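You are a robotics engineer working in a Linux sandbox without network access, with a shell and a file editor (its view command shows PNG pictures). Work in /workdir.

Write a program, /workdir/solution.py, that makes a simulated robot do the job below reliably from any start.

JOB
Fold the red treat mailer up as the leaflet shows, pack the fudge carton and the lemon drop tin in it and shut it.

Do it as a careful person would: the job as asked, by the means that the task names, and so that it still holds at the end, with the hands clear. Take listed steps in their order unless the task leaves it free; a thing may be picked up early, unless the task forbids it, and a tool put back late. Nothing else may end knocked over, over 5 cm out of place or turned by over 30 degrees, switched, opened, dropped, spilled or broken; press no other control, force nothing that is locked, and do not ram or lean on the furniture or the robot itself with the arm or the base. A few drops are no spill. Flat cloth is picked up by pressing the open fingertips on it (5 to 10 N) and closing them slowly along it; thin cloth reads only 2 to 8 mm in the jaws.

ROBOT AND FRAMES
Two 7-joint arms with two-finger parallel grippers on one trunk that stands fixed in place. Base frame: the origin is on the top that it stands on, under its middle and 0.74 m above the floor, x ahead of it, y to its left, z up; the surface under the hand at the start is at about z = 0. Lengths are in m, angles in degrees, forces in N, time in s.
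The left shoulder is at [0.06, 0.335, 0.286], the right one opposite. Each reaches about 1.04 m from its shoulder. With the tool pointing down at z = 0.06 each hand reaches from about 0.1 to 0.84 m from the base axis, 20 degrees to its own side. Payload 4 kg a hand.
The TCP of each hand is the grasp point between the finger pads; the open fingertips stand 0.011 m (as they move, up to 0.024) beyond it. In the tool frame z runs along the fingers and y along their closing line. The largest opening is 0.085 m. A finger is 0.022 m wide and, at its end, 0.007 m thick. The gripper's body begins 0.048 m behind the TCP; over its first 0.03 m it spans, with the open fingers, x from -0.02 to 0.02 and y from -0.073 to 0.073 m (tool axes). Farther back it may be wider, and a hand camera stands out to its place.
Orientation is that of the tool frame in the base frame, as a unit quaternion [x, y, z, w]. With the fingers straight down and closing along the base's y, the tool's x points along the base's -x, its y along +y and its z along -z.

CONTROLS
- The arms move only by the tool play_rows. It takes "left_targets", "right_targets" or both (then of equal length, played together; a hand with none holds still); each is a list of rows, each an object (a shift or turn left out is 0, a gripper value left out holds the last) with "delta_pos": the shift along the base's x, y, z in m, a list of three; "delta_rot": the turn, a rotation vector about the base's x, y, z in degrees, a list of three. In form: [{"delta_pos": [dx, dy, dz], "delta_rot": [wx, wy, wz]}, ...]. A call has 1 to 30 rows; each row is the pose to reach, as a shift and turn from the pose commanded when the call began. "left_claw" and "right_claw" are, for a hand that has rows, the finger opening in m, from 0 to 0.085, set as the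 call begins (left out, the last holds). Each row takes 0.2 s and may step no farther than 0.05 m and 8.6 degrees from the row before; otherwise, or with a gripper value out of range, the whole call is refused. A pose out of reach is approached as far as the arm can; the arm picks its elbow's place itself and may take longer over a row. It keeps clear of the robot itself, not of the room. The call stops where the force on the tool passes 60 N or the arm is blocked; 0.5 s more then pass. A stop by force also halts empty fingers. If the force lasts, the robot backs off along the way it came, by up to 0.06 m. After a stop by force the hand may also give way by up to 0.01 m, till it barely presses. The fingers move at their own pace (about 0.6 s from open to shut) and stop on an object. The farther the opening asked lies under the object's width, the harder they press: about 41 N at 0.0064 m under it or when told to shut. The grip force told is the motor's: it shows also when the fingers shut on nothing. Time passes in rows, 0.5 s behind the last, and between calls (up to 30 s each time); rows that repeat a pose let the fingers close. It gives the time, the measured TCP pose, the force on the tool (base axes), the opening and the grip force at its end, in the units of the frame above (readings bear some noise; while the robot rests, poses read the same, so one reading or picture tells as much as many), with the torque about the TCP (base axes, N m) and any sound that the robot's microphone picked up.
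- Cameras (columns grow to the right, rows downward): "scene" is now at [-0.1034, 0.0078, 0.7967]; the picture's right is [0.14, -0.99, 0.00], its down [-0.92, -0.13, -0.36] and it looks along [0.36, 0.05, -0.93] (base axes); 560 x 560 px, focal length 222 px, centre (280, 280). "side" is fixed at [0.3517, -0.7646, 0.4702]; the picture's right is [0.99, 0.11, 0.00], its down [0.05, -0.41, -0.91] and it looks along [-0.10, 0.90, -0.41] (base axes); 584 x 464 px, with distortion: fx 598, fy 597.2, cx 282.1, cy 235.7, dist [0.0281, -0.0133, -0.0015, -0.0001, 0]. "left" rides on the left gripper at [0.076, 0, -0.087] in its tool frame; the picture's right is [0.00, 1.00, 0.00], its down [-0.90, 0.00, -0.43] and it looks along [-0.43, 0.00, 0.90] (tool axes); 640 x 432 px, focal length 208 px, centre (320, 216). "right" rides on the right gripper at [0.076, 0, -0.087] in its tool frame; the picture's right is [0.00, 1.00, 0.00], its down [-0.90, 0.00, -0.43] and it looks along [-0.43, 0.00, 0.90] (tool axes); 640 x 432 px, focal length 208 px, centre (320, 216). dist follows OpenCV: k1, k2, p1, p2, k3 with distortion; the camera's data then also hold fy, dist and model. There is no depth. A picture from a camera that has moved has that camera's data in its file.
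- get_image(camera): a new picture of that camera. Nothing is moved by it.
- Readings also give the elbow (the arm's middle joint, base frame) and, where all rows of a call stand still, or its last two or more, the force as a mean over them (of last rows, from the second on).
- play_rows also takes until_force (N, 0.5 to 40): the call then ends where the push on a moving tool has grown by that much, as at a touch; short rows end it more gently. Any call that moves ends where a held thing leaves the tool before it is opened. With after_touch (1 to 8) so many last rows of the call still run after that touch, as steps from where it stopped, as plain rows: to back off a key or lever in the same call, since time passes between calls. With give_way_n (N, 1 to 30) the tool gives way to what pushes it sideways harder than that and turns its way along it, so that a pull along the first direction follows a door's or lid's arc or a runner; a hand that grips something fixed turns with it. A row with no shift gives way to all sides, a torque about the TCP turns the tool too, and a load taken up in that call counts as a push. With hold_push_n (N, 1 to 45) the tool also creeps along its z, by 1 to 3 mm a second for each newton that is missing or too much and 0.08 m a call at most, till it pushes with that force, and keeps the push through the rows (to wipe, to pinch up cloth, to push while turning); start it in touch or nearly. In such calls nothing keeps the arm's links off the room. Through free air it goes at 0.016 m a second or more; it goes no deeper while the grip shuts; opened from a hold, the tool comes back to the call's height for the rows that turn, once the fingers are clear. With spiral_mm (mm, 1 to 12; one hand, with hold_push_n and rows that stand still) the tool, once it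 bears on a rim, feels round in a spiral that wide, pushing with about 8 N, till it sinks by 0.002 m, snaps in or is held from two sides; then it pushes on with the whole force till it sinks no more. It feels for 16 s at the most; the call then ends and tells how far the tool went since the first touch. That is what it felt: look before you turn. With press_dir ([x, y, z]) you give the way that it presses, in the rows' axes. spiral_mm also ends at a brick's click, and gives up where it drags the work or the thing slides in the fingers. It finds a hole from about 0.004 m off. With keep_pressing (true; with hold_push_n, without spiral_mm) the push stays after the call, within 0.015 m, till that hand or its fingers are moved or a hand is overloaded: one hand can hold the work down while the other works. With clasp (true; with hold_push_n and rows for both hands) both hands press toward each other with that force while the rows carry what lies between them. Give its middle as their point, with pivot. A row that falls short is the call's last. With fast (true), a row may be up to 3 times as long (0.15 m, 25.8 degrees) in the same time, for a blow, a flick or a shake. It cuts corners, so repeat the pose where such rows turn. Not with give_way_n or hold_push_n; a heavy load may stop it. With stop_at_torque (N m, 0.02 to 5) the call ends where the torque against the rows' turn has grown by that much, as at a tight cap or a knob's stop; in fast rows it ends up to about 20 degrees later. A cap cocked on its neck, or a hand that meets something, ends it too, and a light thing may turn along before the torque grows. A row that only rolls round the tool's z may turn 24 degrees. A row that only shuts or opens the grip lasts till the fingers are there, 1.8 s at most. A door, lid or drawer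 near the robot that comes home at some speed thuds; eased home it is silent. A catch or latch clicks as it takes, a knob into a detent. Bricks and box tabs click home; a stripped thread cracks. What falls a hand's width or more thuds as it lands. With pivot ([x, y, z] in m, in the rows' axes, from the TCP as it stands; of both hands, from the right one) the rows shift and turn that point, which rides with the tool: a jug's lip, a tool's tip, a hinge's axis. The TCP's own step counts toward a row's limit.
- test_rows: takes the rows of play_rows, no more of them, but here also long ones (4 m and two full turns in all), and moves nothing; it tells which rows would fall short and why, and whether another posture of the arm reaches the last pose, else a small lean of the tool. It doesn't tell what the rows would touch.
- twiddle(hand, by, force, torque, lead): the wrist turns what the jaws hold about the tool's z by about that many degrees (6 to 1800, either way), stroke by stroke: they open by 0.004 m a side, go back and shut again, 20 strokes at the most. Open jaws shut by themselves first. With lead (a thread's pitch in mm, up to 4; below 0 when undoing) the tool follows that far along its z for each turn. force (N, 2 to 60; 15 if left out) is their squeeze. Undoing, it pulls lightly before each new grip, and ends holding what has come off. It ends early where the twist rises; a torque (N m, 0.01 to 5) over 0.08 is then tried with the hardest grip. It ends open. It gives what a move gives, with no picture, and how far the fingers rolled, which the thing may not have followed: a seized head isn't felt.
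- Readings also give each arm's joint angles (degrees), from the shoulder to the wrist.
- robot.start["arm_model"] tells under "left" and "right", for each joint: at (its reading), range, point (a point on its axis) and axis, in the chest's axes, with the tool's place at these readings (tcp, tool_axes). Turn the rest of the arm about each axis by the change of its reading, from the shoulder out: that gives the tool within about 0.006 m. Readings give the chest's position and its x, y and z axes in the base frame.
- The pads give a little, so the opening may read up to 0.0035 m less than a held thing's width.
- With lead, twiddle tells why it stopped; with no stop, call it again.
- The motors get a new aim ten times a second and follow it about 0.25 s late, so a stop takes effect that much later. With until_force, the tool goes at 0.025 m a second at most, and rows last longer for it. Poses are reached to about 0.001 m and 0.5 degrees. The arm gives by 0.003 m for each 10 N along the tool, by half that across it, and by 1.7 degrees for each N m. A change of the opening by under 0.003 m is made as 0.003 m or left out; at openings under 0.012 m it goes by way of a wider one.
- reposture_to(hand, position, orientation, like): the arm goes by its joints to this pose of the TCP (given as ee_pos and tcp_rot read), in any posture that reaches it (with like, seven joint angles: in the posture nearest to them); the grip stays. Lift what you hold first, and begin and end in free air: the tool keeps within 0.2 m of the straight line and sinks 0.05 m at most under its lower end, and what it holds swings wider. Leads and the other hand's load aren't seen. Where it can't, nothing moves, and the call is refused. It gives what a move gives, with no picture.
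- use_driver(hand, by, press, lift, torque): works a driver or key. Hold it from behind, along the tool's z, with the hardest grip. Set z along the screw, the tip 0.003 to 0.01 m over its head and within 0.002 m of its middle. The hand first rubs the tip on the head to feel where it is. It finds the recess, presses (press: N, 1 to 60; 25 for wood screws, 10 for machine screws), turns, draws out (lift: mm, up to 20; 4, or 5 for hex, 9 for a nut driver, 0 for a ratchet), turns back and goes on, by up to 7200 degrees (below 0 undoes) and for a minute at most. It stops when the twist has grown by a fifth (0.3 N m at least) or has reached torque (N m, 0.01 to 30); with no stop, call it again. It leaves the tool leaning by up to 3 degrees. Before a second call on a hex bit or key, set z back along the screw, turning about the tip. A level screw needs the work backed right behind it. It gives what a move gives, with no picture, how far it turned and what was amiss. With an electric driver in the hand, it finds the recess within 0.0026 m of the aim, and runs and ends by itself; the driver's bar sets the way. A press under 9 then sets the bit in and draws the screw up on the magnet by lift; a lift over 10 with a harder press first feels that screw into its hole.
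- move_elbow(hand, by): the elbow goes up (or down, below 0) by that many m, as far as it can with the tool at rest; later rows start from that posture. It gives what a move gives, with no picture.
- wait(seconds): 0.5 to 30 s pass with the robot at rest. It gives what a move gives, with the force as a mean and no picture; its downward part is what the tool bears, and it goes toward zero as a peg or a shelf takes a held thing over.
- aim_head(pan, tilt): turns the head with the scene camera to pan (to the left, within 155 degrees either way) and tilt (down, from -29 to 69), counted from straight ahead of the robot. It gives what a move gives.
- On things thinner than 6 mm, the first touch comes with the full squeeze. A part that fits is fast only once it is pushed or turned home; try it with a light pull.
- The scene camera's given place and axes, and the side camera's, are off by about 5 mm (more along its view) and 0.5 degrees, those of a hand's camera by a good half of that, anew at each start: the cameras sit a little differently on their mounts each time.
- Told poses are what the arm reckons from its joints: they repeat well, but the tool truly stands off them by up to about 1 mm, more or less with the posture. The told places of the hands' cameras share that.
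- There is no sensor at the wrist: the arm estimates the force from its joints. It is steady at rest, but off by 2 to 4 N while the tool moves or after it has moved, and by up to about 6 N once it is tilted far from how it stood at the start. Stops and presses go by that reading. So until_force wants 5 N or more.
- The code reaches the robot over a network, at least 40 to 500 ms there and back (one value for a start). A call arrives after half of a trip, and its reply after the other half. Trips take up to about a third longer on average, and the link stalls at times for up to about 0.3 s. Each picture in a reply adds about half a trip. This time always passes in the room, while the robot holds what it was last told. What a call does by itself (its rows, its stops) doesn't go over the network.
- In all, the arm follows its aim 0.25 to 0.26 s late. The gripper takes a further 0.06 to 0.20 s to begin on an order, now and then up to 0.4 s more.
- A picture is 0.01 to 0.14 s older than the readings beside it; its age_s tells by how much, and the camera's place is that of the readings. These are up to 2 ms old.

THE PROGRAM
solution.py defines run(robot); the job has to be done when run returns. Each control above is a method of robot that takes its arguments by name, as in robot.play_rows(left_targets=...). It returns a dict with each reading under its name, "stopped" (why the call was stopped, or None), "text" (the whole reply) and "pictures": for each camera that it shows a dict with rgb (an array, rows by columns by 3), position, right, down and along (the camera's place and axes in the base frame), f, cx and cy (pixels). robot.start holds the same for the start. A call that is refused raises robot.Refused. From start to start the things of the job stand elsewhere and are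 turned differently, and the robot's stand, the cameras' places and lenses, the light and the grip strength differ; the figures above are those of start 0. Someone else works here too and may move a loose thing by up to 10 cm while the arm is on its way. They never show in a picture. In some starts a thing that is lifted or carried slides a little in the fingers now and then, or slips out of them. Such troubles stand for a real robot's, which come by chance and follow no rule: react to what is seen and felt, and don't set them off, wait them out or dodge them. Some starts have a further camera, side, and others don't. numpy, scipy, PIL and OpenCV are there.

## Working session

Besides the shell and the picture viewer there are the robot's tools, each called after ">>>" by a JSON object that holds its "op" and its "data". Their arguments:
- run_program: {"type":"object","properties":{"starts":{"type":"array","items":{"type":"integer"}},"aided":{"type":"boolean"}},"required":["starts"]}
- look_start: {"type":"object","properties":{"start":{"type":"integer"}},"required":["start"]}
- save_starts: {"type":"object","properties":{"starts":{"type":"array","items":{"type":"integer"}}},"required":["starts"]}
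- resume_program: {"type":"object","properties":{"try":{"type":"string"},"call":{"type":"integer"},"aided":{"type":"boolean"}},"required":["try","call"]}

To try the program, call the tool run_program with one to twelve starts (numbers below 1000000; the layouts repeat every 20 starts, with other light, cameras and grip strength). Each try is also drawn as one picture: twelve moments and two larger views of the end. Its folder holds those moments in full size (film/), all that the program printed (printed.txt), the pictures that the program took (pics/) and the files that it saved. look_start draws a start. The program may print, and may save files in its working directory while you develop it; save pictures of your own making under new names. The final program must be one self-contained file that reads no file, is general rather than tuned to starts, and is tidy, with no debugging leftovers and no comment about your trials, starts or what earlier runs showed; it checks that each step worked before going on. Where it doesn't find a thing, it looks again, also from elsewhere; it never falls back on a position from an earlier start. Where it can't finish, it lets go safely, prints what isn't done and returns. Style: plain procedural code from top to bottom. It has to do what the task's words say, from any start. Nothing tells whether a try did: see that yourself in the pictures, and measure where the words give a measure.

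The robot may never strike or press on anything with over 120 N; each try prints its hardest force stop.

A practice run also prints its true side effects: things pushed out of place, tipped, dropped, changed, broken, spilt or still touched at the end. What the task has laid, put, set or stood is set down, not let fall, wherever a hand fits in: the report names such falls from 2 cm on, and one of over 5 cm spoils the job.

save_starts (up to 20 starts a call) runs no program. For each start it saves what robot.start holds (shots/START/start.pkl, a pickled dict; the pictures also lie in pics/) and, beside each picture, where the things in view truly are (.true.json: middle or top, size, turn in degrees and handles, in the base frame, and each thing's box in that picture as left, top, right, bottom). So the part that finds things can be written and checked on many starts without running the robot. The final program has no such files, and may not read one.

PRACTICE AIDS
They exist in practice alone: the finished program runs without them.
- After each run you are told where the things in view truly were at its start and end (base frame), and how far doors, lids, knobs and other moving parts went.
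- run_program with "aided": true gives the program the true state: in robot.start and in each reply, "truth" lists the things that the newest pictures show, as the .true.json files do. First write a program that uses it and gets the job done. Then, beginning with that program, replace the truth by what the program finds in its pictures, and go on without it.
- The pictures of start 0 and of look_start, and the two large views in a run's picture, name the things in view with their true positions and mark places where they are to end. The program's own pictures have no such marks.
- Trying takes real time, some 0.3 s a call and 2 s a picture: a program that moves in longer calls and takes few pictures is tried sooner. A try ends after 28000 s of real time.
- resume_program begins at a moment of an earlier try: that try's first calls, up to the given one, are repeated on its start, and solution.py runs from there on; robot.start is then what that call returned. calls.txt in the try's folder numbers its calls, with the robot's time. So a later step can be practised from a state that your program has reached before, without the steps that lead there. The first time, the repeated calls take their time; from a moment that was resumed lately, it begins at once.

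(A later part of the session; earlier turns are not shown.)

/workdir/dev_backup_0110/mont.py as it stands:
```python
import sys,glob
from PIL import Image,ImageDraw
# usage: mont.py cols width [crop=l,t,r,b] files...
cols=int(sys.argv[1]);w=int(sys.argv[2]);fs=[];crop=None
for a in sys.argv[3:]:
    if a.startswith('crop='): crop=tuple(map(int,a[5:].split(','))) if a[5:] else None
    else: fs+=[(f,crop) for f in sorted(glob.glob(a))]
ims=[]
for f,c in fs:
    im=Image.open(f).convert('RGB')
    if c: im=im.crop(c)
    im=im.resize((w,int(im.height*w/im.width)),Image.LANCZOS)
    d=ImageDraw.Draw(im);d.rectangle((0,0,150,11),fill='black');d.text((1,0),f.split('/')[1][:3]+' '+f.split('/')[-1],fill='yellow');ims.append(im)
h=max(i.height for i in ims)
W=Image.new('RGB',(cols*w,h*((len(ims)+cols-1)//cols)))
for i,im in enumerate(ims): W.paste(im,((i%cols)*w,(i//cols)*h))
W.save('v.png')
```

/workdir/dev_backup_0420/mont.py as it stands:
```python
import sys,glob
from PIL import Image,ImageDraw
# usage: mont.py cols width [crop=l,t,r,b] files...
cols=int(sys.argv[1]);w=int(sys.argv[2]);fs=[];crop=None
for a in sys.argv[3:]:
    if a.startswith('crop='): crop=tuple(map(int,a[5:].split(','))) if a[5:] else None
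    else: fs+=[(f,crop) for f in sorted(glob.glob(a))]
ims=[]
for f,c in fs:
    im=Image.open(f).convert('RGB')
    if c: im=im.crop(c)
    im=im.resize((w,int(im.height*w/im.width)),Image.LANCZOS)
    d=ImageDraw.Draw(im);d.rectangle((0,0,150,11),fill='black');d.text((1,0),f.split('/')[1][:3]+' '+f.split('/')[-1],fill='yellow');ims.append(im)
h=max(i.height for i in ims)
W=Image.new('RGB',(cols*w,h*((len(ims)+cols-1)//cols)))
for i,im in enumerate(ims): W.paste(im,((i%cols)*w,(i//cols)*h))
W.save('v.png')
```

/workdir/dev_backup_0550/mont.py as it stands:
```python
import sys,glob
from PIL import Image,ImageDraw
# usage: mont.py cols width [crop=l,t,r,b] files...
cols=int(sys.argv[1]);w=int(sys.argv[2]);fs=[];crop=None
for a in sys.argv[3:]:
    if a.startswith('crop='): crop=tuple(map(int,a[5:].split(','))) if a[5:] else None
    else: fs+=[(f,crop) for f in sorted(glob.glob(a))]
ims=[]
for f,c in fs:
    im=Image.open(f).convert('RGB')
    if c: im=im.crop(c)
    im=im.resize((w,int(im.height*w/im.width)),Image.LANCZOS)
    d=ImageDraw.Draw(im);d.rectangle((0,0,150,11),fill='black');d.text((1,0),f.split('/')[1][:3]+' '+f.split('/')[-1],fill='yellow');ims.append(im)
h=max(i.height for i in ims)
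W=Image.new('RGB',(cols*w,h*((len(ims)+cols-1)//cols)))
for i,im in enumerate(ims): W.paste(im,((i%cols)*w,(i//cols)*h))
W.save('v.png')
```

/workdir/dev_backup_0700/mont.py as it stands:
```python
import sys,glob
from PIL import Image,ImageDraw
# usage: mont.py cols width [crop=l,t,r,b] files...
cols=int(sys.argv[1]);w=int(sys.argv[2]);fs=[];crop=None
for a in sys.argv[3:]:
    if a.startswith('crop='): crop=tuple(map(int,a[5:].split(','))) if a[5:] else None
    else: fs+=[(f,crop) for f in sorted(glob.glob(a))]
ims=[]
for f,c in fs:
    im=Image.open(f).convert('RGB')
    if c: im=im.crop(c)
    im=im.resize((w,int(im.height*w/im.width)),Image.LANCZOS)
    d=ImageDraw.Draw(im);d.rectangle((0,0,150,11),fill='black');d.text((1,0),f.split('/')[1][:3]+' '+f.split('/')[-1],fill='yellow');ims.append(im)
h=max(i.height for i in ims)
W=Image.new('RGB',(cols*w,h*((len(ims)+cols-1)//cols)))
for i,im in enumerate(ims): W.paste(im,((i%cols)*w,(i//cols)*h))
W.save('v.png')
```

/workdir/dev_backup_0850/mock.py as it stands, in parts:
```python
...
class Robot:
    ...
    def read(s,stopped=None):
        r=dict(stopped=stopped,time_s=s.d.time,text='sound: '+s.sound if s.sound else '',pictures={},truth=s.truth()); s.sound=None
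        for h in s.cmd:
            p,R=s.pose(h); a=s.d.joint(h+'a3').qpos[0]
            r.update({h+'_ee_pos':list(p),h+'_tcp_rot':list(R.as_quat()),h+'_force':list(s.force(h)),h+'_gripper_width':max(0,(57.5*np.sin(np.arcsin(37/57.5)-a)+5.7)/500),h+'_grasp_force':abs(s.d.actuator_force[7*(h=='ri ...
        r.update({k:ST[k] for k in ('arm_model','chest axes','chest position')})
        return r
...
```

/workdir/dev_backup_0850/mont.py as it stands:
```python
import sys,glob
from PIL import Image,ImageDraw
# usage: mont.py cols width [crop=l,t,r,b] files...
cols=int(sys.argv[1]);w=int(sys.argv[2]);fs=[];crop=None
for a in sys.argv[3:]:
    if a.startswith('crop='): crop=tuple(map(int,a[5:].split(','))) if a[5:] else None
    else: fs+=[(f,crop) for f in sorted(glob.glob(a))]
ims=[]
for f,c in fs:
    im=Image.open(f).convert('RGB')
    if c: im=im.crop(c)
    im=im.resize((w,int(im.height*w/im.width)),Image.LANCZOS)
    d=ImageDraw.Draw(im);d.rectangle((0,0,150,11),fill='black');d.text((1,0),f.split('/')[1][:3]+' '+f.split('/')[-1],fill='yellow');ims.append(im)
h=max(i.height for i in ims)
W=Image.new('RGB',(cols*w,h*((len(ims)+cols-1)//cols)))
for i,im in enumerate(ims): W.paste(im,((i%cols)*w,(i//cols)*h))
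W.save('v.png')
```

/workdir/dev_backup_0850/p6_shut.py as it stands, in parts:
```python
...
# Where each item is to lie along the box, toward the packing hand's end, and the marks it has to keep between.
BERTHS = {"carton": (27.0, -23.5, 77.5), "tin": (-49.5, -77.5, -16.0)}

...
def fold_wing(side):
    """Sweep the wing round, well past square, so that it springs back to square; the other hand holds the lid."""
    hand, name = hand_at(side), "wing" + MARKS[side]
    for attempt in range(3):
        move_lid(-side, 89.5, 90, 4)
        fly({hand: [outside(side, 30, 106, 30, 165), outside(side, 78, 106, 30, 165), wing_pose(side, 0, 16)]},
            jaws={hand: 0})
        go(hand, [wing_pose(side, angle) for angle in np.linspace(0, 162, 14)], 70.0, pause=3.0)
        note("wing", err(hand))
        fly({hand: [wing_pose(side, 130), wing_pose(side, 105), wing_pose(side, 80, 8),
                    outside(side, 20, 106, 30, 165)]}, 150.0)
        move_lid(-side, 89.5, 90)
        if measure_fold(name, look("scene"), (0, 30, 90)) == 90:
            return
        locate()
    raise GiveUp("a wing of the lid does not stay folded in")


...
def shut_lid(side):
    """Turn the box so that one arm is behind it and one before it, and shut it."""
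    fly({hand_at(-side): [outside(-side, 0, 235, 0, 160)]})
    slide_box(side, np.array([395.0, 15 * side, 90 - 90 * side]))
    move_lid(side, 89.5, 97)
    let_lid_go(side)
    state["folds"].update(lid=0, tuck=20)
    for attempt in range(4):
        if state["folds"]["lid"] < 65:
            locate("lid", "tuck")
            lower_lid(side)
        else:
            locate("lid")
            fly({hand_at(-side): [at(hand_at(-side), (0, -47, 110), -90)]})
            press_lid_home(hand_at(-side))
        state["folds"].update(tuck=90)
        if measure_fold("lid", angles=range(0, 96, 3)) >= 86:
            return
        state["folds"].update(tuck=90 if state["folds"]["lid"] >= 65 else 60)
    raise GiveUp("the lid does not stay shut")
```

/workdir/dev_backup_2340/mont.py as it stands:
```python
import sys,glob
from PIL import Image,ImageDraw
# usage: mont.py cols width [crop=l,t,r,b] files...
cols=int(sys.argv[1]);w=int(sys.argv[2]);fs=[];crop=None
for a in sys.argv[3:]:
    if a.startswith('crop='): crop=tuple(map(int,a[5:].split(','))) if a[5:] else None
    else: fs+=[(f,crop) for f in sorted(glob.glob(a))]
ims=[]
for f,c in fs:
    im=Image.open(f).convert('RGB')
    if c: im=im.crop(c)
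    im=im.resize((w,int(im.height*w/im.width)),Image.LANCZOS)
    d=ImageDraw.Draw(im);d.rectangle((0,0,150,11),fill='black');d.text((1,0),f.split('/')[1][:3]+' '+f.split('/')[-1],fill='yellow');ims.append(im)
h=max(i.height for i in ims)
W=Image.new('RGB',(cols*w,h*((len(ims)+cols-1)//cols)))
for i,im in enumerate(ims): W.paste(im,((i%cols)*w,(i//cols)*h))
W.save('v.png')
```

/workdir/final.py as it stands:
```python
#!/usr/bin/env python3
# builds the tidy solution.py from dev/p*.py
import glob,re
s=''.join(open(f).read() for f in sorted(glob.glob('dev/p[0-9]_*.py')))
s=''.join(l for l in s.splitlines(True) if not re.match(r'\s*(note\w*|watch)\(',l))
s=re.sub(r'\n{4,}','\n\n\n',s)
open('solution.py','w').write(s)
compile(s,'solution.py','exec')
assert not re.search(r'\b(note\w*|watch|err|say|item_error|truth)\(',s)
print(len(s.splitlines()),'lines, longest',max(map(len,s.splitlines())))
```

View /workdir/runs/100_start1443/film.png

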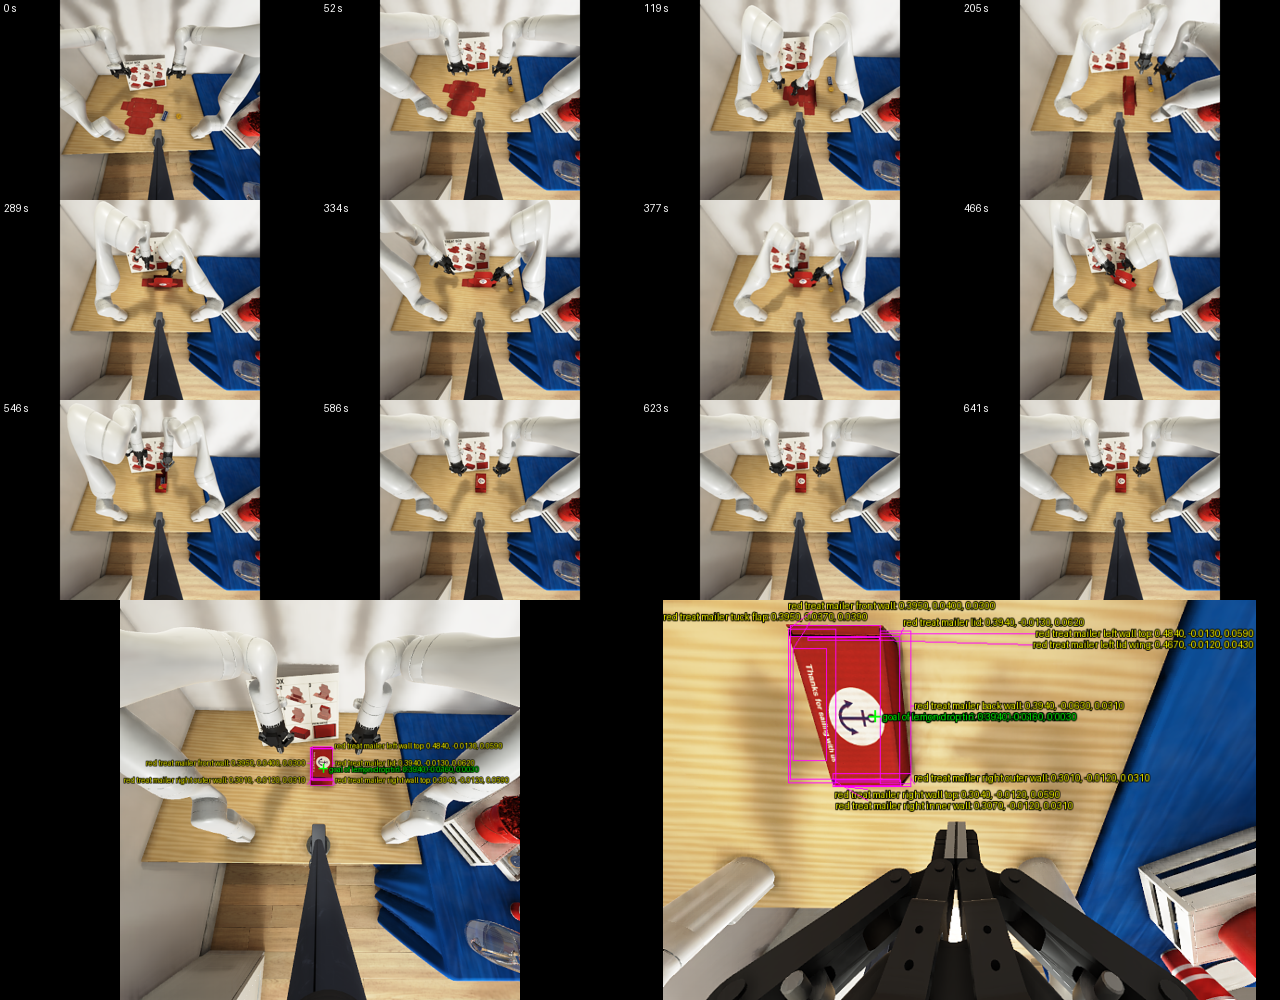

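```bash
cd /workdir && P=runs/100_start1443/pics; Q=runs/100_start1570/pics; ls $Q/*.png | sed 's/.*\///' | tail -16 | tr '\n' ' '; python3 dev/mont.py 4 400 crop=160,60,480,300 $P/360_right.png $P/383_right.png $P/393_left.png $P/394_right.png $P/399_left.png $P/400_right.png crop=80,20,400,260 $P/419_right.png crop=260,20,580,260 $P/418_left.png crop=200,170,380,305 $P/371_scene.png $P/389_scene.png $P/392_scene.png $P/398_scene.png
```

```text
364_left.png 365_right.png 371_scene.png 381_scene.png 382_left.png 383_right.png 389_scene.png 392_scene.png 393_left.png 394_right.png 398_scene.png 399_left.png 400_right.png 418_scene.png 419_left.png 420_right.png 
```

View /workdir/v.png

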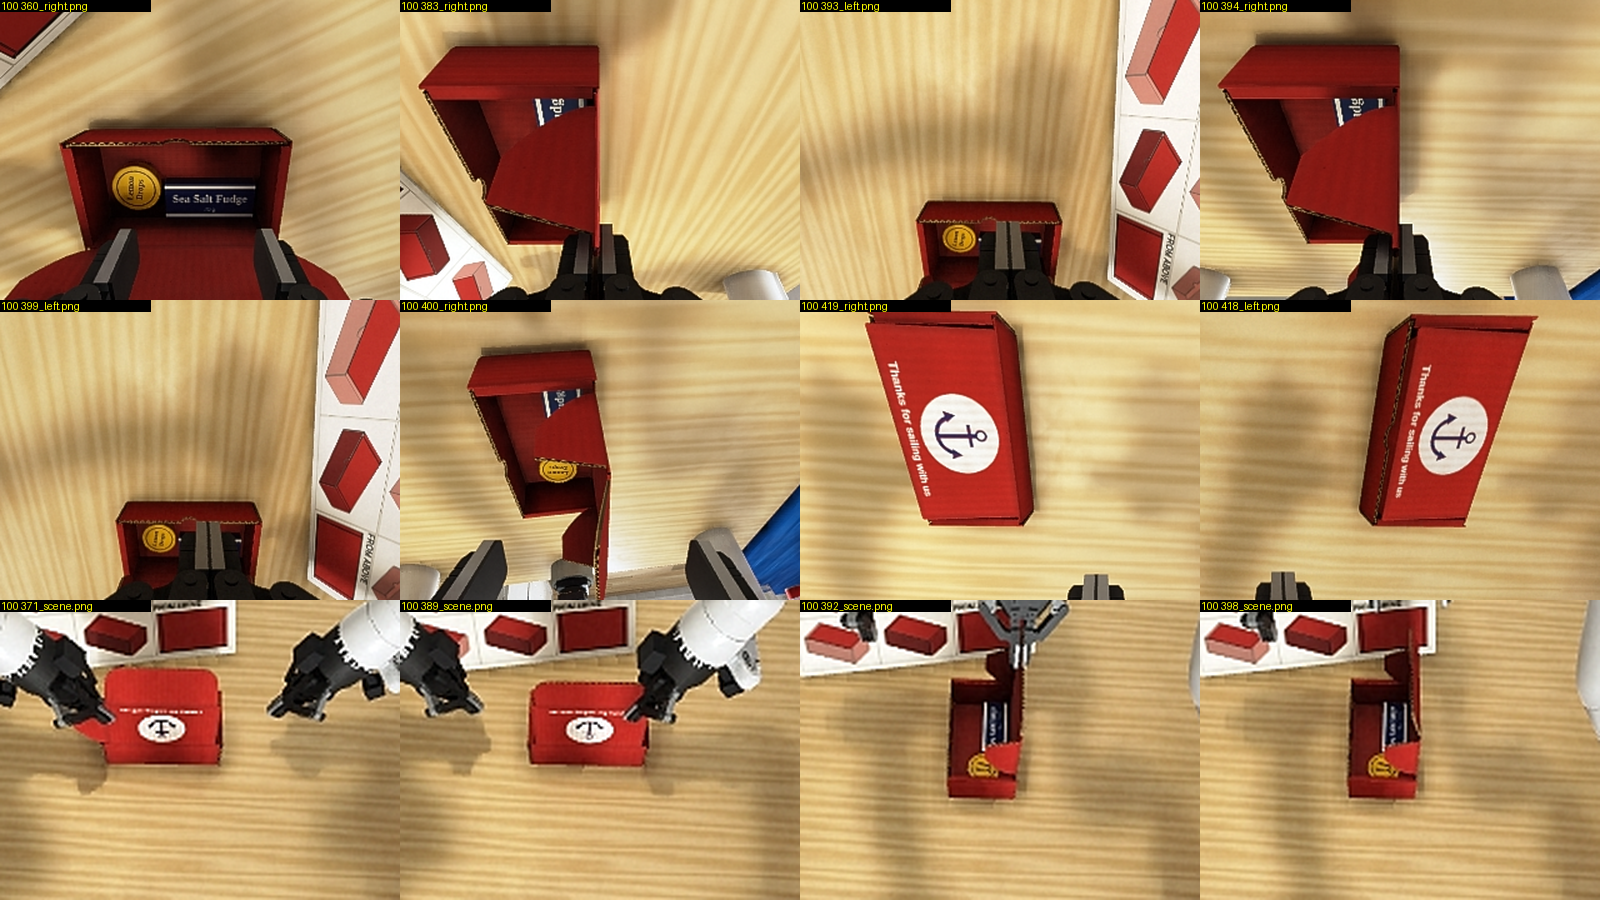

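```bash
cd /workdir && cat mk.sh; cat dev/dbg.py; cat rs.py; grep -n "note\|watch" dev/p6_shut.py
```

```text
#!/bin/bash
# usage: mk.sh            -> solution.py (dev build, whole job)
#        mk.sh 'body'     -> solution.py with that body as run()
cd /workdir; (cat dev/p[0-9]_*.py dev/dbg.py; [ -n "$1" ] && python3 - "$1" <<'P'
import sys,textwrap
print("\ndef run(robot):\n    begin(robot)\n    try:\n"+textwrap.indent(sys.argv[1],' '*8)+"\n    except GiveUp as e:\n        LOOK['GIVEUP']=('side','scene'); note('GIVEUP', str(e)); print('GIVEUP', e)")
P
) > solution.py; python3 -m py_compile solution.py
# ---- development only
import json
SHORT = {"front wall": "fw", "back wall": "bw", "lid": "lid", "tuck flap": "tf"}
def short(truth):
    seen = {}
    for t in truth or []:
        n = t["name"].replace("red treat mailer ", "")
        seen[SHORT.get(n, "".join(w[0] for w in n.split()) if "now" in t and " " in n else n)] = t
    return seen
MOCK = lambda: "touch" in vars(state["robot"])
def true_now(cams=("side",)):
    seen = {}
    for c in cams: seen.update(short(state["robot"].get_image(camera=c).get("truth")))
    return seen
def say(s):
    if MOCK(): print(s)
    else:
        with open("notes.txt", "a") as f: f.write(s + "\n")
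def describe(T):
    s = ""; m = T.get("red treat mailer")
    if m and "box" in state:
        d = turned(1000 * np.array(m["centre"][:2]) - state["box"][:2], -state["box"][2])
        s += " | off %.1f %.1f %.1f tilt %d" % (*d, wrap(m["yaw"] - state["box"][2]), m["tilt"])
        for n in ("fudge carton", "lemon drop tin"):
            if n in T:
                d = turned(1000 * (np.array(T[n]["centre"][:2]) - m["centre"][:2]), -m["yaw"])
                if np.abs(d).max() < 110: s += " %s(%.0f %.0f z%.0f a%.0f)" % (n[0], *d, 1000 * T[n]["centre"][2], wrap(2 * (T[n]["yaw"] - m["yaw"])) / 2)
    return s + " " + " ".join("%s=%.0f" % (n, t["now"]) for n, t in sorted(T.items()) if abs(t.get("now", 0)) > 1.5 and re.search(ONLY[0], n))
def note(what, *vals, T=None):
    r = state["reading"]
    s = " ".join(str(np.round(v, 1)) if not isinstance(v, (str, bool, np.bool_)) else str(v) for v in vals)
    if T is None and (MOCK() or what in LOOK): T = true_now(LOOK.get(what, ("side",)))
    if T: s += describe(T)
    if MOCK():
        s += " || " + " ".join("%s~%s:%.0f" % (a.replace("left_", "L").replace("right_", "R"), b, f) for (a, b), f in state["robot"].touch.items() if f > .5 and not ("pad" in a and b in ("floor", "table", "fw", "tf", "bw", "lid"))); state["robot"].touch.clear()
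        if ELB[0]: s += " E " + " ".join("%s%d..%d q6>%d" % (h[0], *e) for h, e in state["robot"].elb.items() if e[0] < 999); state["robot"].elb = dict.fromkeys(HANDS, (999, -999, 999))
    elif ELB[0]:
        s += " | e %d %d" % (100 * r["left_elbow"][1], 100 * r["right_elbow"][1])
    say("%4.0f #%d %s %s" % (r["time_s"], CALLS[0], what, s))
def watch(tag):
    TAG[0] = tag; T = true_now(("scene", "left", "right")); TAG[0] = ""
    note("@" + tag, T=T); return T
LONG = {'floor': 'floor', 'fw': 'front', 'bw': 'back', 'lid': 'lid', 'tf': 'tuck'}
for _a, _m in (('r', '+'), ('l', '-')): LONG.update({_a + 'fe': 'front ear' + _m, _a + 'be': 'back ear' + _m, _a + 'lw': 'wing' + _m, _a + 'ow': 'outer' + _m, _a + 'wt': 'top' + _m, _a + 'iw': 'inner' + _m})
BRIEF = {v: k for k, v in LONG.items()}
def recent():
    T = {}
    for t in RECENT[-3:]: T.update(short(t))
    return T
def note_located(pose, bent, loose, shares):
    old, state["box"] = state["box"], pose
    note("LOC", (100 * shares).astype(int), "moved", np.r_[turned((pose - old)[:2], -old[2]), wrap(pose[2] - old[2])], *("%s~%d" % (BRIEF[n], bent[n]) for n in loose), T=recent())
    state["box"] = old
def note_fold(name, scores):
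    note("FOLD", "%s~%d" % (BRIEF[name], state["folds"][name]), (scores - scores.min()).astype(int) if len(scores) < 5 else "", T=recent())
    t = recent().get(BRIEF[name])
    if t and abs(t["now"] - state["folds"][name]) > 25: say("     > WRONG %s" % name)
def note_negative(side):
    pass
def true_box(cams=("scene",)):
    m = true_now(cams)["red treat mailer"]
    state["box"] = np.array([1000 * m["centre"][0], 1000 * m["centre"][1], m["yaw"]])
def item_error(name, place):
    t = recent().get({"carton": "fudge carton", "tin": "lemon drop tin", "ring": "lemon drop tin"}[name.split()[-1]])
    return np.r_[place[:2] - 1000 * np.array(t["centre"][:2]), wrap(2 * (place[2] - t["yaw"])) / 2 * ("carton" in name)] if t else "?"
def note_begin(robot):
    state["robot"] = robot if "touch" in vars(robot) else trace(robot)
def begin(robot):
    state.update(robot=robot, reading=robot.start, pose={}, clicks=0, shift=np.zeros(3), folds={}, items={}, grips={}, mounts={c: np.zeros(6) for c in ("scene",) + HANDS}, arms=robot.start.get("arm_model") or ARMS)
    note_begin(robot)
    for h in HANDS: state["pose"][h] = measured(h)
    if "touch" in vars(robot):
        for h in HANDS: state["pose"][h][3] = -180 if h == "left" else 180
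        def true_item(name):
            t = true_now()[{"carton": "fudge carton", "tin": "lemon drop tin"}[name]]
            return np.array([1000 * t["centre"][0], 1000 * t["centre"][1], t["yaw"]])
        def m_find(names, hands=HANDS):
            fly({hand: over(hand, lookout(hand), 250) for hand in hands}); state["items"].update({n: true_item(n) for n in names})
        def m_locate(*loose):
            T = true_now(); m = T["red treat mailer"]; old = state["box"]
            state["box"] = np.array([1000 * m["centre"][0], 1000 * m["centre"][1], old[2] + wrap(m["yaw"] - old[2])])
            state["folds"].update({n: T[BRIEF[n]]["now"] for n in loose})
            note("LOC", state["box"] - old); return np.hypot(*(state["box"] - old)[:2]) + 2 * abs(state["box"][2] - old[2])
        def m_fold(name, views=None, angles=range(0, 100, 5)):
            a = true_now()[BRIEF[name]]["now"] if name != "floor" else 9 * np.sign(angles[-1]); state["folds"][name] = min(angles, key=lambda x: abs(x - a)); note("FOLD", name, a); return state["folds"][name]
        globals().update(find_items=m_find, item_near=lambda v, n, a, r=0: true_item(n.split()[-1]), locate=m_locate, measure_fold=m_fold, look=lambda *c: [{"place": np.zeros(3)} for _ in c])
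LOOK = {k: ('scene',) for k in ('GIVEUP', 'lowered', 'straight', 'guided', 'entered', 'home', 'dragged', 'swept')}; ONLY = ['.']; ELB = [0]; TAG = [""]; RECENT = []; CALLS = [0]
def err(*hands):
    return " ".join("%s d%s z%.1f F%s" % (h[0].upper(), np.round((measured(h) - state["pose"][h])[:3], 1), measured(h)[2], np.round(force(h)).astype(int)) for h in hands or HANDS)
def trace(robot):
    def wrapped(n):
        def call(**k):
            r = getattr(robot, n)(**k); CALLS[0] += 1
            if n == "get_image":
                RECENT.append(r.get("truth"))
                with open("looks.jsonl", "a") as f: f.write(json.dumps(dict(n=CALLS[0], tag=TAG[0], items={k: list(v) for k, v in state["items"].items()}, camera=k["camera"], truth=r.get("truth"), box=list(state.get("box", [])), folds=state["folds"], mounts={c: list(m) for c, m in state["mounts"].items()}), default=float) + "\n")
            elif r["stopped"] or "sound" in r["text"].lower(): say("     > #%d %s %s" % (CALLS[0], (r["stopped"] or "")[:80], " ".join(l[:70] for l in r["text"].split("\n") if "sound" in l.lower())))
            if n == "play_rows" and not r["stopped"]:
                for h in HANDS:
                    d = np.linalg.norm(1000 * np.array(r[h + "_ee_pos"]) - state["pose"][h][:3])
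                    if d > 3 + np.linalg.norm(r[h + "_force"]) / 1.8 and "hold_push_n" not in k: say("     > #%d SHORT %s %.0f %s" % (CALLS[0], h, d, " ".join(l[:260] for l in r["text"].split("\n") if not re.match("(left|right|time|chest|head|pict)", l))))
            return r
        return call
    class Proxy:
        def __getattr__(s, n): return wrapped(n) if n not in ("Refused", "start") else getattr(robot, n)
    return Proxy()
ARMS = {'left': {'at': [1.15, 17.63, -34.16, 82.27, 9.88, 83.07, 144.77], 'range': [[-175.0, 175.0], [-126.0, 126.0], [-175.0, 175.0], [2.0, 145.0], [-175.0, 175.0], [-117.0, 117.0], [-175.0, 175.0]], 'point': [[0.06, 0.33, -0.1283], [0.0601, 0.3354, 0.0], [0.1239, 0.3405, 0.2005], [0.1841, 0.334, 0.4021], [0.3496, 0.2094, 0.3782], [0.4354, 0.1486, 0.3654], [0.4354, 0.1484, 0.198]], 'axis': [[0.0, 0.0, -1.0], [0.02, 0.9998, 0.0], [0.3028, -0.0061, 0.9531], [0.5516, 0.8166, -0.17], [0.8109, -0.5727, -0.1202], [0.577, 0.8168, 0.0003], [0.0006, 0.0, -1.0]], 'slides': [False, False, False, False, False, False, False], 'tcp': [0.4355, 0.1484, 0.0559], 'tool_axes': [[-1.0, 0.0001, -0.0006], [0.0001, 1.0, 0.0], [0.0006, 0.0, -1.0]]}, 'right': {'at': [-17.6, 15.78, -50.48, 88.52, 12.21, 81.33, 146.36], 'range': [[-175.0, 175.0], [-126.0, 126.0], [-175.0, 175.0], [2.0, 145.0], [-175.0, 175.0], [-117.0, 117.0], [-175.0, 175.0]], 'point': [[0.06, -0.33, -0.1283], [0.0584, -0.3351, 0.0], [0.111, -0.3585, 0.2025], [0.1622, -0.3705, 0.4063], [0.3306, -0.251, 0.3767], [0.4177, -0.1928, 0.3611], [0.4179, -0.1923, 0.1936]], 'axis': [[0.0, 0.0, 1.0], [0.3023, 0.9532, 0.0], [-0.2592, 0.0822, -0.9623], [-0.5152, 0.831, 0.2098], [-0.8233, -0.5479, 0.1481], [-0.5539, 0.8326, 0.0007], [-0.0019, -0.0021, 1.0]], 'slides': [False, False, False, False, False, False,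 False], 'tcp': [0.4182, -0.192, 0.0516], 'tool_axes': [[-1.0, 0.0, -0.0019], [0.0, 1.0, 0.0021], [0.0019, 0.0021, -1.0]]}}
def recall(mounts=None, **k):
    state.update(k)
    if mounts: state["mounts"] = {c: np.array(m) for c, m in mounts.items()}
#!/usr/bin/env python3
# rs.py run call -> python line that restores box/folds/items/mounts as of the last look before that call
import json,sys,numpy as np
L=[json.loads(l) for l in open('runs/%s/looks.jsonl'%sys.argv[1])];n=int(sys.argv[2])
l=([l for l in L if l['n']>n] or L[-1:])[0] if len(sys.argv)>3 else [l for l in L if l['n']<=n][-1]
r=lambda v:np.round(v,2).tolist()
print("recall(%r, box=np.array(%r), folds=%r, items={%s})"%({c:r(m) for c,m in l['mounts'].items()},r(l['box']),{k:r(v) for k,v in l['folds'].items()},", ".join("%r: np.array(%r)"%(k,r(v)) for k,v in l['items'].items())))
17:        note("swept", err(hand))
46:    note("in box", *places.values())
69:    note("dragged", shift, err(hand))
119:        note("wing", err(hand))
138:    note("straight")
171:    note("home", err())
186:    note("backed", err())
188:    note("lowered", err())
194:    note("guided", err())
198:    note("entered", err())
```

```bash
cd /workdir && ./mk.sh 'F = {"front":87,"back":89.5,"lid":0,"tuck":20,"wing+":90,"wing-":90}
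for m in "+-": F.update({"front ear"+m:85,"back ear"+m:85,"outer"+m:90,"top"+m:94,"inner"+m:86})
recall(folds=F)
true_box(); state["box"][2] %= 360
ONLY[0]="lw|lid|tf|bw|iw"
watch("start")
old=play
def spy(*a,**k):
    r=old(*a,**k); watch("step"); return r
globals()["play"]=spy
lower_lid(-1)'
```

```text
(no output)
```

>>> {"op": "resume_program", "data": {"try": "100_start1443", "call": 372, "aided": true}}

```text
start 1443: the program ran to its end; ended at 590 s after 65 calls; force stops 0; side effects: none; picture: runs/101_start1443/film.png
truly, at the start (base frame, m): red treat mailer middle [0.322, 0.154, 0.002], turned 83.0 degrees; fudge carton middle [0.222, -0.066, 0.009], turned -23.0 degrees; red treat mailer inside top [0.318, 0.154, 0.003], turned 83.0 degrees; lemon drop tin middle [0.216, -0.198, 0.009], turned 118.0 degrees; red treat mailer right front ear middle [0.415, 0.255, 0.002], turned to -0.0 degrees (shut 90.0, open 0.0); red treat mailer right wall top middle [0.342, 0.307, 0.002], turned to -0.0 degrees (shut 90.0, open 0.0); red treat mailer right outer wall middle [0.338, 0.275, 0.002], turned to -0.0 degrees (shut 90.0, open 0.0); red treat mailer right inner wall middle [0.346, 0.338, 0.002], turned to -0.0 degrees (shut 90.0, open 0.0); red treat mailer front wall middle [0.402, 0.143, 0.002], turned to 0.0 degrees (shut 90.0, open 0.0); mailer leaflet middle [0.658, 0.115, 0.133], turned -82.0 degrees; red treat mailer left inner wall middle [0.299, -0.031, 0.002], turned to -0.0 degrees (shut 90.0, open 0.0); red treat mailer left front ear middle [0.387, 0.032, 0.002], turned to -0.0 degrees (shut 90.0, open 0.0); red treat mailer right back ear middle [0.258, 0.275, 0.002], turned to 0.0 degrees (shut 90.0, open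 0.0); red treat mailer left wall top middle [0.303, 0.0, 0.002], turned to -0.0 degrees (shut 90.0, open 0.0); red treat mailer left outer wall middle [0.307, 0.032, 0.002], turned to -0.0 degrees (shut 90.0, open 0.0); red treat mailer back wall middle [0.242, 0.164, 0.002], turned to -0.0 degrees (shut 90.0, open 0.0)
truly, at the end (base frame, m): red treat mailer middle [0.394, -0.011, 0.002], turned 179.0 degrees; fudge carton middle [0.419, -0.04, 0.012], turned -1.0 degrees; red treat mailer inside top [0.394, -0.015, 0.003], turned 179.0 degrees; lemon drop tin middle [0.345, -0.013, 0.012], turned 80.0 degrees; red treat mailer right wall top middle [0.303, -0.01, 0.059], turned to 91.8 degrees (shut 90.0, open 0.0); red treat mailer lid middle [0.394, -0.012, 0.066], turned to 81.9 degrees (shut 90.0, open 0.0); red treat mailer tuck flap middle [0.394, 0.037, 0.046], turned to 96.7 degrees (shut 90.0, open 0.0); red treat mailer back wall middle [0.393, -0.062, 0.031], turned to 91.2 degrees (shut 90.0, open 0.0); red treat mailer right back ear middle [0.303, -0.039, 0.029], turned to 89.5 degrees (shut 90.0, open 0.0); red treat mailer right lid wing middle [0.312, -0.008, 0.045], turned to 91.8 degrees (shut 90.0, open 0.0); red treat mailer front wall middle [0.394, 0.04, 0.03], turned to 89.3 degrees (shut 90.0, open 0.0); red treat mailer right front ear middle [0.304, 0.019, 0.029], turned to 89.4 degrees (shut 90.0, open 0.0); red treat mailer right inner wall middle [0.307, -0.01, 0.031], turned to 87.5 degrees (shut 90.0, open 0.0); red treat mailer right outer wall middle [0.3, -0.01, 0.031], turned to 89.5 degrees (shut 90.0, open 0.0); red treat mailer left wall top middle [0.484, -0.012, 0.059], turned to 92.8 degrees (shut 90.0, open 0.0);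 red treat mailer left lid wing middle [0.472, -0.01, 0.045], turned to 100.4 degrees (shut 90.0, open 0.0)
truly, parts that move: red treat mailer right front ear turns from 90 (shut) to 0 (open) degrees: -0 at the start, -27.9 to 160.9 on the way, 89.4 at the end; red treat mailer right wall top turns from 90 (shut) to 0 (open) degrees: -0 at the start, -1 to 99.1 on the way, 91.8 at the end; red treat mailer right outer wall turns from 90 (shut) to 0 (open) degrees: -0 at the start, -0.1 to 90.5 on the way, 89.5 at the end; red treat mailer right inner wall turns from 90 (shut) to 0 (open) degrees: -0 at the start, -0 to 109.2 on the way, 87.5 at the end; red treat mailer front wall turns from 90 (shut) to 0 (open) degrees: 0 at the start, 0 to 146.8 on the way, 89.3 at the end; red treat mailer left inner wall turns from 90 (shut) to 0 (open) degrees: -0 at the start, -0 to 108.8 on the way, 86.5 at the end; red treat mailer left front ear turns from 90 (shut) to 0 (open) degrees: -0 at the start, -27.9 to 157.8 on the way, 89.4 at the end; red treat mailer right back ear turns from 90 (shut) to 0 (open) degrees: 0 at the start, -7.9 to 146.7 on the way, 89.5 at the end
```

```bash
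cd /workdir; cp final_v7.py solution.py; cat runs/101_start1443/notes.txt | cut -c1-200; ls -la --time-style=full-iso runs/101_start1443 v.png | cut -c30-; uptime; ps aux --sort=-%cpu | head -5 | cut -c1-200
```

```text
 551 #4 @start  | off 0.0 0.0 0.0 tilt 0 f(-30 21 z12 a-1) l(47 3 z12 a80) bw=91 liw=86 llw=94 lwt=93 rlw=92 tf=16
 554 #8 @step  | off 0.0 0.0 0.0 tilt 0 f(-30 21 z12 a-1) l(47 3 z12 a80) bw=91 liw=86 llw=94 riw=87 rlw=92
 556 #12 @step  | off 0.0 0.0 0.0 tilt 0 f(-30 21 z12 a-1) l(47 3 z12 a80) bw=91 liw=86 llw=94 riw=87 rlw=92
 556 #12 backed L d[ 0.8 -0.4 -0.1] z54.4 F[-3 -1  1] R d[-0.1  0.6 -0.3] z46.2 F[-1  2 -1]
 559 #16 @step  | off 0.0 -2.0 0.0 tilt 0 f(-30 21 z12 a-1) l(47 2 z12 a80) bw=91 lid=49 llw=94 lwt=93 rlw=92 tf=16
 559 #17 lowered L d[ 0.8 -0.   0.1] z54.6 F[-3  0  1] R d[ 0.9 -0.9  1.2] z60.9 F[ 2 -1  2] | off 0.0 -2.0 0.0 tilt 0 f(-30 21 z12 a-1) l(47 2 z12 a80) bw=91 lid=49 llw=94 lwt=93 rlw=92 tf=16
 561 #21 @step  | off 0.0 -4.0 0.0 tilt 0 f(-30 21 z12 a-1) l(47 3 z12 a80) bw=91 lid=50 liw=86 llw=94 lwt=93 riw=88 rlw=92 tf=16
 565 #25 @step  | off -0.0 1.0 0.0 tilt 0 f(-30 20 z12 a-1) l(48 1 z12 a80) bw=91 lid=54 liw=86 llw=94 lwt=93 riw=88 rlw=92 tf=117
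 565 #26 guided L d[1.4 1.9 0.4] z92.5 F[-2  3  4] R d[ 0.1 -0.8 -0.2] z59.5 F[ 3 -2  2] | off -0.0 1.0 0.0 tilt 0 f(-30 20 z12 a-1) l(48 1 z12 a80) bw=91 lid=54 liw=86 llw=94 lwt=93 riw=88 rlw=92 tf=
 566 #30 @step  | off -0.0 1.0 0.0 tilt 0 f(-30 20 z12 a-1) l(48 2 z12 a80) bw=91 lid=65 llw=94 lwt=93 riw=88 rlw=92 tf=108
 566 #31 entered L d[ 0.3  1.5 -1.2] z84.8 F[-3  2  1] R d[0.2 0.2 3.2] z64.2 F[ 1 -4  7] | off -0.0 1.0 0.0 tilt 0 f(-30 20 z12 a-1) l(48 2 z12 a80) bw=91 lid=65 llw=94 lwt=93 riw=88 rlw=92 tf=108
 569 #35 @step  | off -0.0 1.0 0.0 tilt 0 f(-30 20 z12 a-1) l(48 2 z12 a80) bw=91 lid=66 liw=86 llw=94 lwt=93 riw=88 rlw=92 tf=105
 570 #39 @step  | off -0.0 1.0 0.0 tilt 0 f(-30 20 z12 a-1) l(48 2 z12 a80) bw=91 lid=68 liw=86 llw=94 lwt=93 riw=88 rlw=92 tf=103
 573 #43 @step  | off 0.0 0.0 -1.0 tilt 0 f(-30 19 z12 a-1) l(48 2 z12 a81) bw=91 lid=79 liw=86 llw=94 lwt=93 riw=88 rlw=92 tf=99
 574 #47 @step  | off 0.0 0.0 -1.0 tilt 0 f(-30 20 z12 a-1) l(48 2 z12 a81) bw=91 lid=80 liw=86 llw=94 lwt=93 riw=88 rlw=92 tf=98
 576 #51 @step  | off 0.0 0.0 -1.0 tilt 0 f(-29 21 z12 a-2) l(48 2 z12 a81) bw=91 lid=80 liw=86 llw=95 lwt=93 riw=88 rlw=92 tf=98
 583 #56 @step  | off -1.0 -0.0 -1.0 tilt 0 f(-25 28 z12 a-1) l(49 3 z12 a81) bw=91 lid=83 liw=86 llw=100 lwt=93 rlw=92 tf=96
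 583 #57 home L d[ 1.7  1.  14.8] z94.2 F[-6  7 33] R d[ 0.6  0.5 -0.3] z52.1 F[1 4 0] | off -1.0 -0.0 -1.0 tilt 0 f(-25 28 z12 a-1) l(49 3 z12 a81) bw=91 lid=83 liw=86 llw=100 lwt=93 rlw=92 tf=96
 588 #61 @step  | off -1.0 -0.0 -1.0 tilt 0 f(-26 29 z12 a0) l(49 3 z12 a81) bw=91 lid=82 liw=86 llw=100 lwt=93 riw=88 rlw=92 tf=97
 590 #65 @step  | off -1.0 -0.0 -1.0 tilt 0 f(-26 29 z12 a0) l(49 3 z12 a81) bw=91 lid=82 llw=100 lwt=93 riw=88 rlw=92 tf=97
019 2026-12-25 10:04:22.132950781 +0000 v.png



 4096 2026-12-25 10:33:19.965024080 +0000 .
12288 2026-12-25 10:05:50.404954504 +0000 ..
 9458 1970-01-01 00:00:00.000000000 +0000 calls.txt
 4096 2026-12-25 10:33:19.941024079 +0000 film
99118 1970-01-01 00:00:00.000000000 +0000 film.png
78678 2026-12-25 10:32:49.857022810 +0000 looks.jsonl
 2752 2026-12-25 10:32:49.857022810 +0000 notes.txt
 4096 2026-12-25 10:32:49.840585850 +0000 pics
    0 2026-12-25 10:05:50.921707080 +0000 printed.txt
83025 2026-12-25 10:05:50.408954504 +0000 solution.py
 10:33:37 up 21:05,  0 users,  load average: 0.00, 0.00, 0.00
USER       PID %CPU %MEM    VSZ   RSS TTY      STAT START   TIME COMMAND
root     12567  0.4  0.0      0     0 ?        I    02:22   2:15 [kdamond.0]
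root         1  0.3  0.3  67272 14832 ?        S<Ll Dec24   4:29 /process_api --firecracker-init --addr 0.0.0.0:2024 --max-ws-buffer-size 32768 --block-local-connections --log-vsock-port 5002 --contro
root     18605  0.0  0.0      0     0 ?        I    09:14   0:02 [kworker/0:0-virtio_vsock]
```

```bash
cd /workdir && cat > x3.py <<'EOF'
import glob,re,collections
lid=collections.Counter()
for f in sorted(glob.glob('runs/0[789]*/notes.txt')):
    t=open(f).read()
    L=t.split('\n')
    low=[l for l in L if ' lowered ' in l and 'lw=' in l]
    box=[l for l in L if ' in box ' in l]
    fl=re.findall(r'FOLD lid~(\d+).*?lid=(\d+)',t)
    for a in fl: lid[a]+=1
    if low:
        print(f[5:-10], re.findall(r'[fl]\([^)]*\)|[lr]lw=\d+',low[0]), re.sub(r' +',' ',box[-1].split('in box')[1]) if box else '', 'drags',t.count(' dragged '))
print(lid)
EOF
python3 x3.py | tail -60 | cut -c1-170
```

```text
070_start0 ['f(-27 16 z13 a-1)', 'l(51 0 z12 a42)', 'llw=90', 'rlw=88']  [-26.4 13.9 -0.1] [50.4 4.1 -0.2] drags 0
070_start13 ['f(-25 14 z13 a-2)', 'l(49 0 z12 a-62)', 'llw=90', 'rlw=92']  [-25.3 15.2 -1.8] [48.8 4.6 0.5] drags 0
070_start22 ['f(27 12 z13 a0)', 'l(-50 -6 z12 a82)', 'llw=89', 'rlw=89']  [26.7 12.9 0.5] [-49.7 -0.6 0.3] drags 1
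070_start5 ['f(-25 15 z13 a0)', 'l(48 3 z12 a-10)', 'llw=90', 'rlw=92']  [-24.6 15.7 -0.2] [48.7 7.3 -0.3] drags 1
070_start9 ['f(-30 19 z13 a0)', 'l(48 5 z12 a42)', 'llw=93', 'rlw=91']  [-28.7 17.8 0. ] [49.9 8.1 0.6] drags 0
075_start101 ['f(-27 14 z13 a-1)', 'l(50 -1 z12 a8)', 'llw=92', 'rlw=92']  [-26.1 14.5 -0.2] [51.6 3.9 0.4] drags 0
075_start103 ['f(-28 20 z13 a-1)', 'l(48 -0 z12 a79)', 'llw=92', 'rlw=91']  [-27.3 19. -1.4] [48. 3.8 -0.5] drags 1
075_start104 ['f(27 15 z13 a-2)', 'l(-50 0 z12 a37)', 'llw=91', 'rlw=90']  [26.1 13.2 -2.2] [-51.2 3.2 -0.3] drags 0
075_start106 ['f(-28 20 z13 a0)', 'l(51 -1 z12 a-33)', 'llw=90', 'rlw=90']  [-29. 18.5 0.2] [50.6 5. 0.5] drags 0
075_start108 ['f(-29 16 z13 a0)', 'l(49 -2 z13 a-44)', 'llw=88', 'rlw=88']  [-28.8 16. -0.2] [49. 4. 0.6] drags 0
075_start110 ['f(-29 17 z13 a-1)', 'l(49 -1 z12 a-72)', 'llw=90', 'rlw=90']  [-29.4 15.4 -1. ] [48. 4. 0.1] drags 0
075_start111 ['f(-30 27 z12 a0)', 'l(49 1 z12 a-45)', 'llw=90', 'rlw=90']  [-28.8 24.2 1.2] [49.6 4.8 0.1] drags 0
075_start112 ['f(-28 20 z13 a-1)', 'l(51 4 z12 a4)', 'llw=92', 'rlw=90']  [-29.5 18. -1.4] [50.1 7.9 0.3] drags 9
083_start303 ['f(-25 12 z13 a-1)', 'l(53 -0 z12 a78)', 'llw=88', 'rlw=88']  [-25.1 11.4 -0.9] [52.2 2.9 0.3] drags 0
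083_start314 ['f(-31 20 z13 a-1)', 'l(51 -2 z12 a69)', 'llw=91', 'rlw=93']  [-29.3 17.7 0.7] [51.9 1.4 0.6] drags 1
Counter({('93', '92'): 13, ('90', '92'): 2})
```

```bash
cd /workdir && grep -h -B3 -A4 " dragged " runs/09*/notes.txt runs/08[5-9]*/notes.txt | grep "in box\|dragged" | cut -c1-150 | head -30; grep -h "FOLD lid" runs/0[89]*/notes.txt | awk '{print $4}' | sort | uniq -c
```

```text
 506 #304 in box [-31.6  13.1   0.8]
 518 #310 dragged [4.6 0. ] R d[-1.3 -2.3  0.7] z46.6 F[ 0 -4  6]
 530 #323 in box [-34.3  14.1  -1.8]
 541 #328 dragged [7.3 0. ] R d[-1.4 -1.8 -0.2] z49.4 F[-1 -3  5]
 500 #341 in box [-31.   16.3   0.2]
 510 #346 dragged [4. 0.] R d[-0.2 -1.1  1. ] z50.5 F[ 0 -2  5]
 511 #314 in box [-30.8  15.5  -1. ]
 522 #319 dragged [3.8 0. ] R d[ 0.1 -1.7  1.1] z44.9 F[-1  1  6]
 493 #37 in box [-35.4  26.9   2.3]
 504 #42 dragged [8.4 0. ] R d[-0.7 -1.2  0.3] z48.6 F[-1 -3  4] | off 0.5 -8.9 0.9 tilt 6 f(-31 30 z14 a0) lid=-17 tf=30
 512 #49 in box [-30.9  28.9   1.1]
 524 #55 dragged [3.9 0. ] R d[-0.5 -2.1  0.6] z46.5 F[-4 -2  6] | off 2.9 -7.5 2.0 tilt 2 f(-30 30 z13 a0) lid=-20 tf=30
 531 #62 in box [-30.2  28.    1.6]
 540 #67 dragged [3.2 0. ] R d[-1.  -1.1  0.6] z50.8 F[0 0 1] | off -0.7 -8.6 1.0 tilt 9 f(-30 31 z15 a0) lid=-15 tf=30
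 586 #101 in box [-29.6  26.2   0.6] [-32.   -3.5  -0.1]
 601 #107 dragged [81.5  3.5] R d[-2.2  0.6 -1.4] z54.9 F[-2  0 -2] | off -2.1 -1.1 -0.3 tilt 4 f(-30 30 z14 a0) l(35 0 z25 a-88) lid=-19 tf=30
 609 #115 in box [-29.7  28.   -2.7] [38.2  0.1 -0.1]
 620 #120 dragged [11.3  0. ] R d[-0.4  0.5 -0.3] z53.5 F[-2  0  0] | off -1.7 -4.9 -0.3 tilt 10 f(-30 30 z16 a0) l(44 5 z20 a-82) lid=-14 tf=30
 558 #88 in box [-25.    3.7   0.6] [-38.3  33.1  -0.2]
 575 #94 dragged [87.8  0. ] R d[-1.7 -1.9 -1.3] z58.9 F[0 0 0] | off -0.9 -5.2 -0.2 tilt 6 f(-26 8 z16 a0) l(41 27 z23 a-33) lid=-17 tf=29
 582 #102 in box [-25.9   4.8  -0.3] [40.3 26.2  0. ]
 593 #107 dragged [9.2 0. ] R d[-1.6 -0.7  0.8] z45.2 F[-1  0  2] | off -2.2 -3.7 0.1 tilt 2 f(-27 8 z13 a0) l(60 26 z12 a-35) lid=-20 tf=29
 600 #114 in box [-26.6   4.7  -1. ] [58.8 24.7  0.1]
 611 #119 dragged [-9.3  0. ] R d[-0.4  0.5  0.9] z44.8 F[1 1 4] | off -2.2 -5.3 -0.1 tilt 2 f(-27 8 z13 a-1) l(48 26 z12 a-35) lid=-20 tf=29
      1 lid~84
      2 lid~90
     10 lid~93
```

```bash
cd /workdir && python3 - <<'EOF'
p='dev/p6_shut.py';s=open(p).read()
def rep(a,b):
    global s
    assert s.count(a)==1,(a,s.count(a)); s=s.replace(a,b)
rep('BERTHS = {"carton": (27.0, -23.5, 77.5), "tin": (-49.5, -77.5, -16.0)}','BERTHS = {"carton": (25.5, -23.5, 76.0), "tin": (-49.5, -77.0, -16.0)}')
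rep('np.linspace(0, 162, 14)','np.linspace(0, 159.5, 14)')
rep('angles=range(0, 96, 3)) >= 86','angles=range(0, 96, 3)) >= 90')
open(p,'w').write(s)
EOF
python3 final.py && diff final_v7.py solution.py; cp solution.py final_v8.py
```

```text
1493 lines, longest 120
1239c1239
< BERTHS = {"carton": (27.0, -23.5, 77.5), "tin": (-49.5, -77.5, -16.0)}
---
> BERTHS = {"carton": (25.5, -23.5, 76.0), "tin": (-49.5, -77.0, -16.0)}
1348c1348
<         go(hand, [wing_pose(side, angle) for angle in np.linspace(0, 162, 14)], 70.0, pause=3.0)
---
>         go(hand, [wing_pose(side, angle) for angle in np.linspace(0, 159.5, 14)], 70.0, pause=3.0)
1447c1447
<         if measure_fold("lid", angles=range(0, 96, 3)) >= 86:
---
>         if measure_fold("lid", angles=range(0, 96, 3)) >= 90:
```

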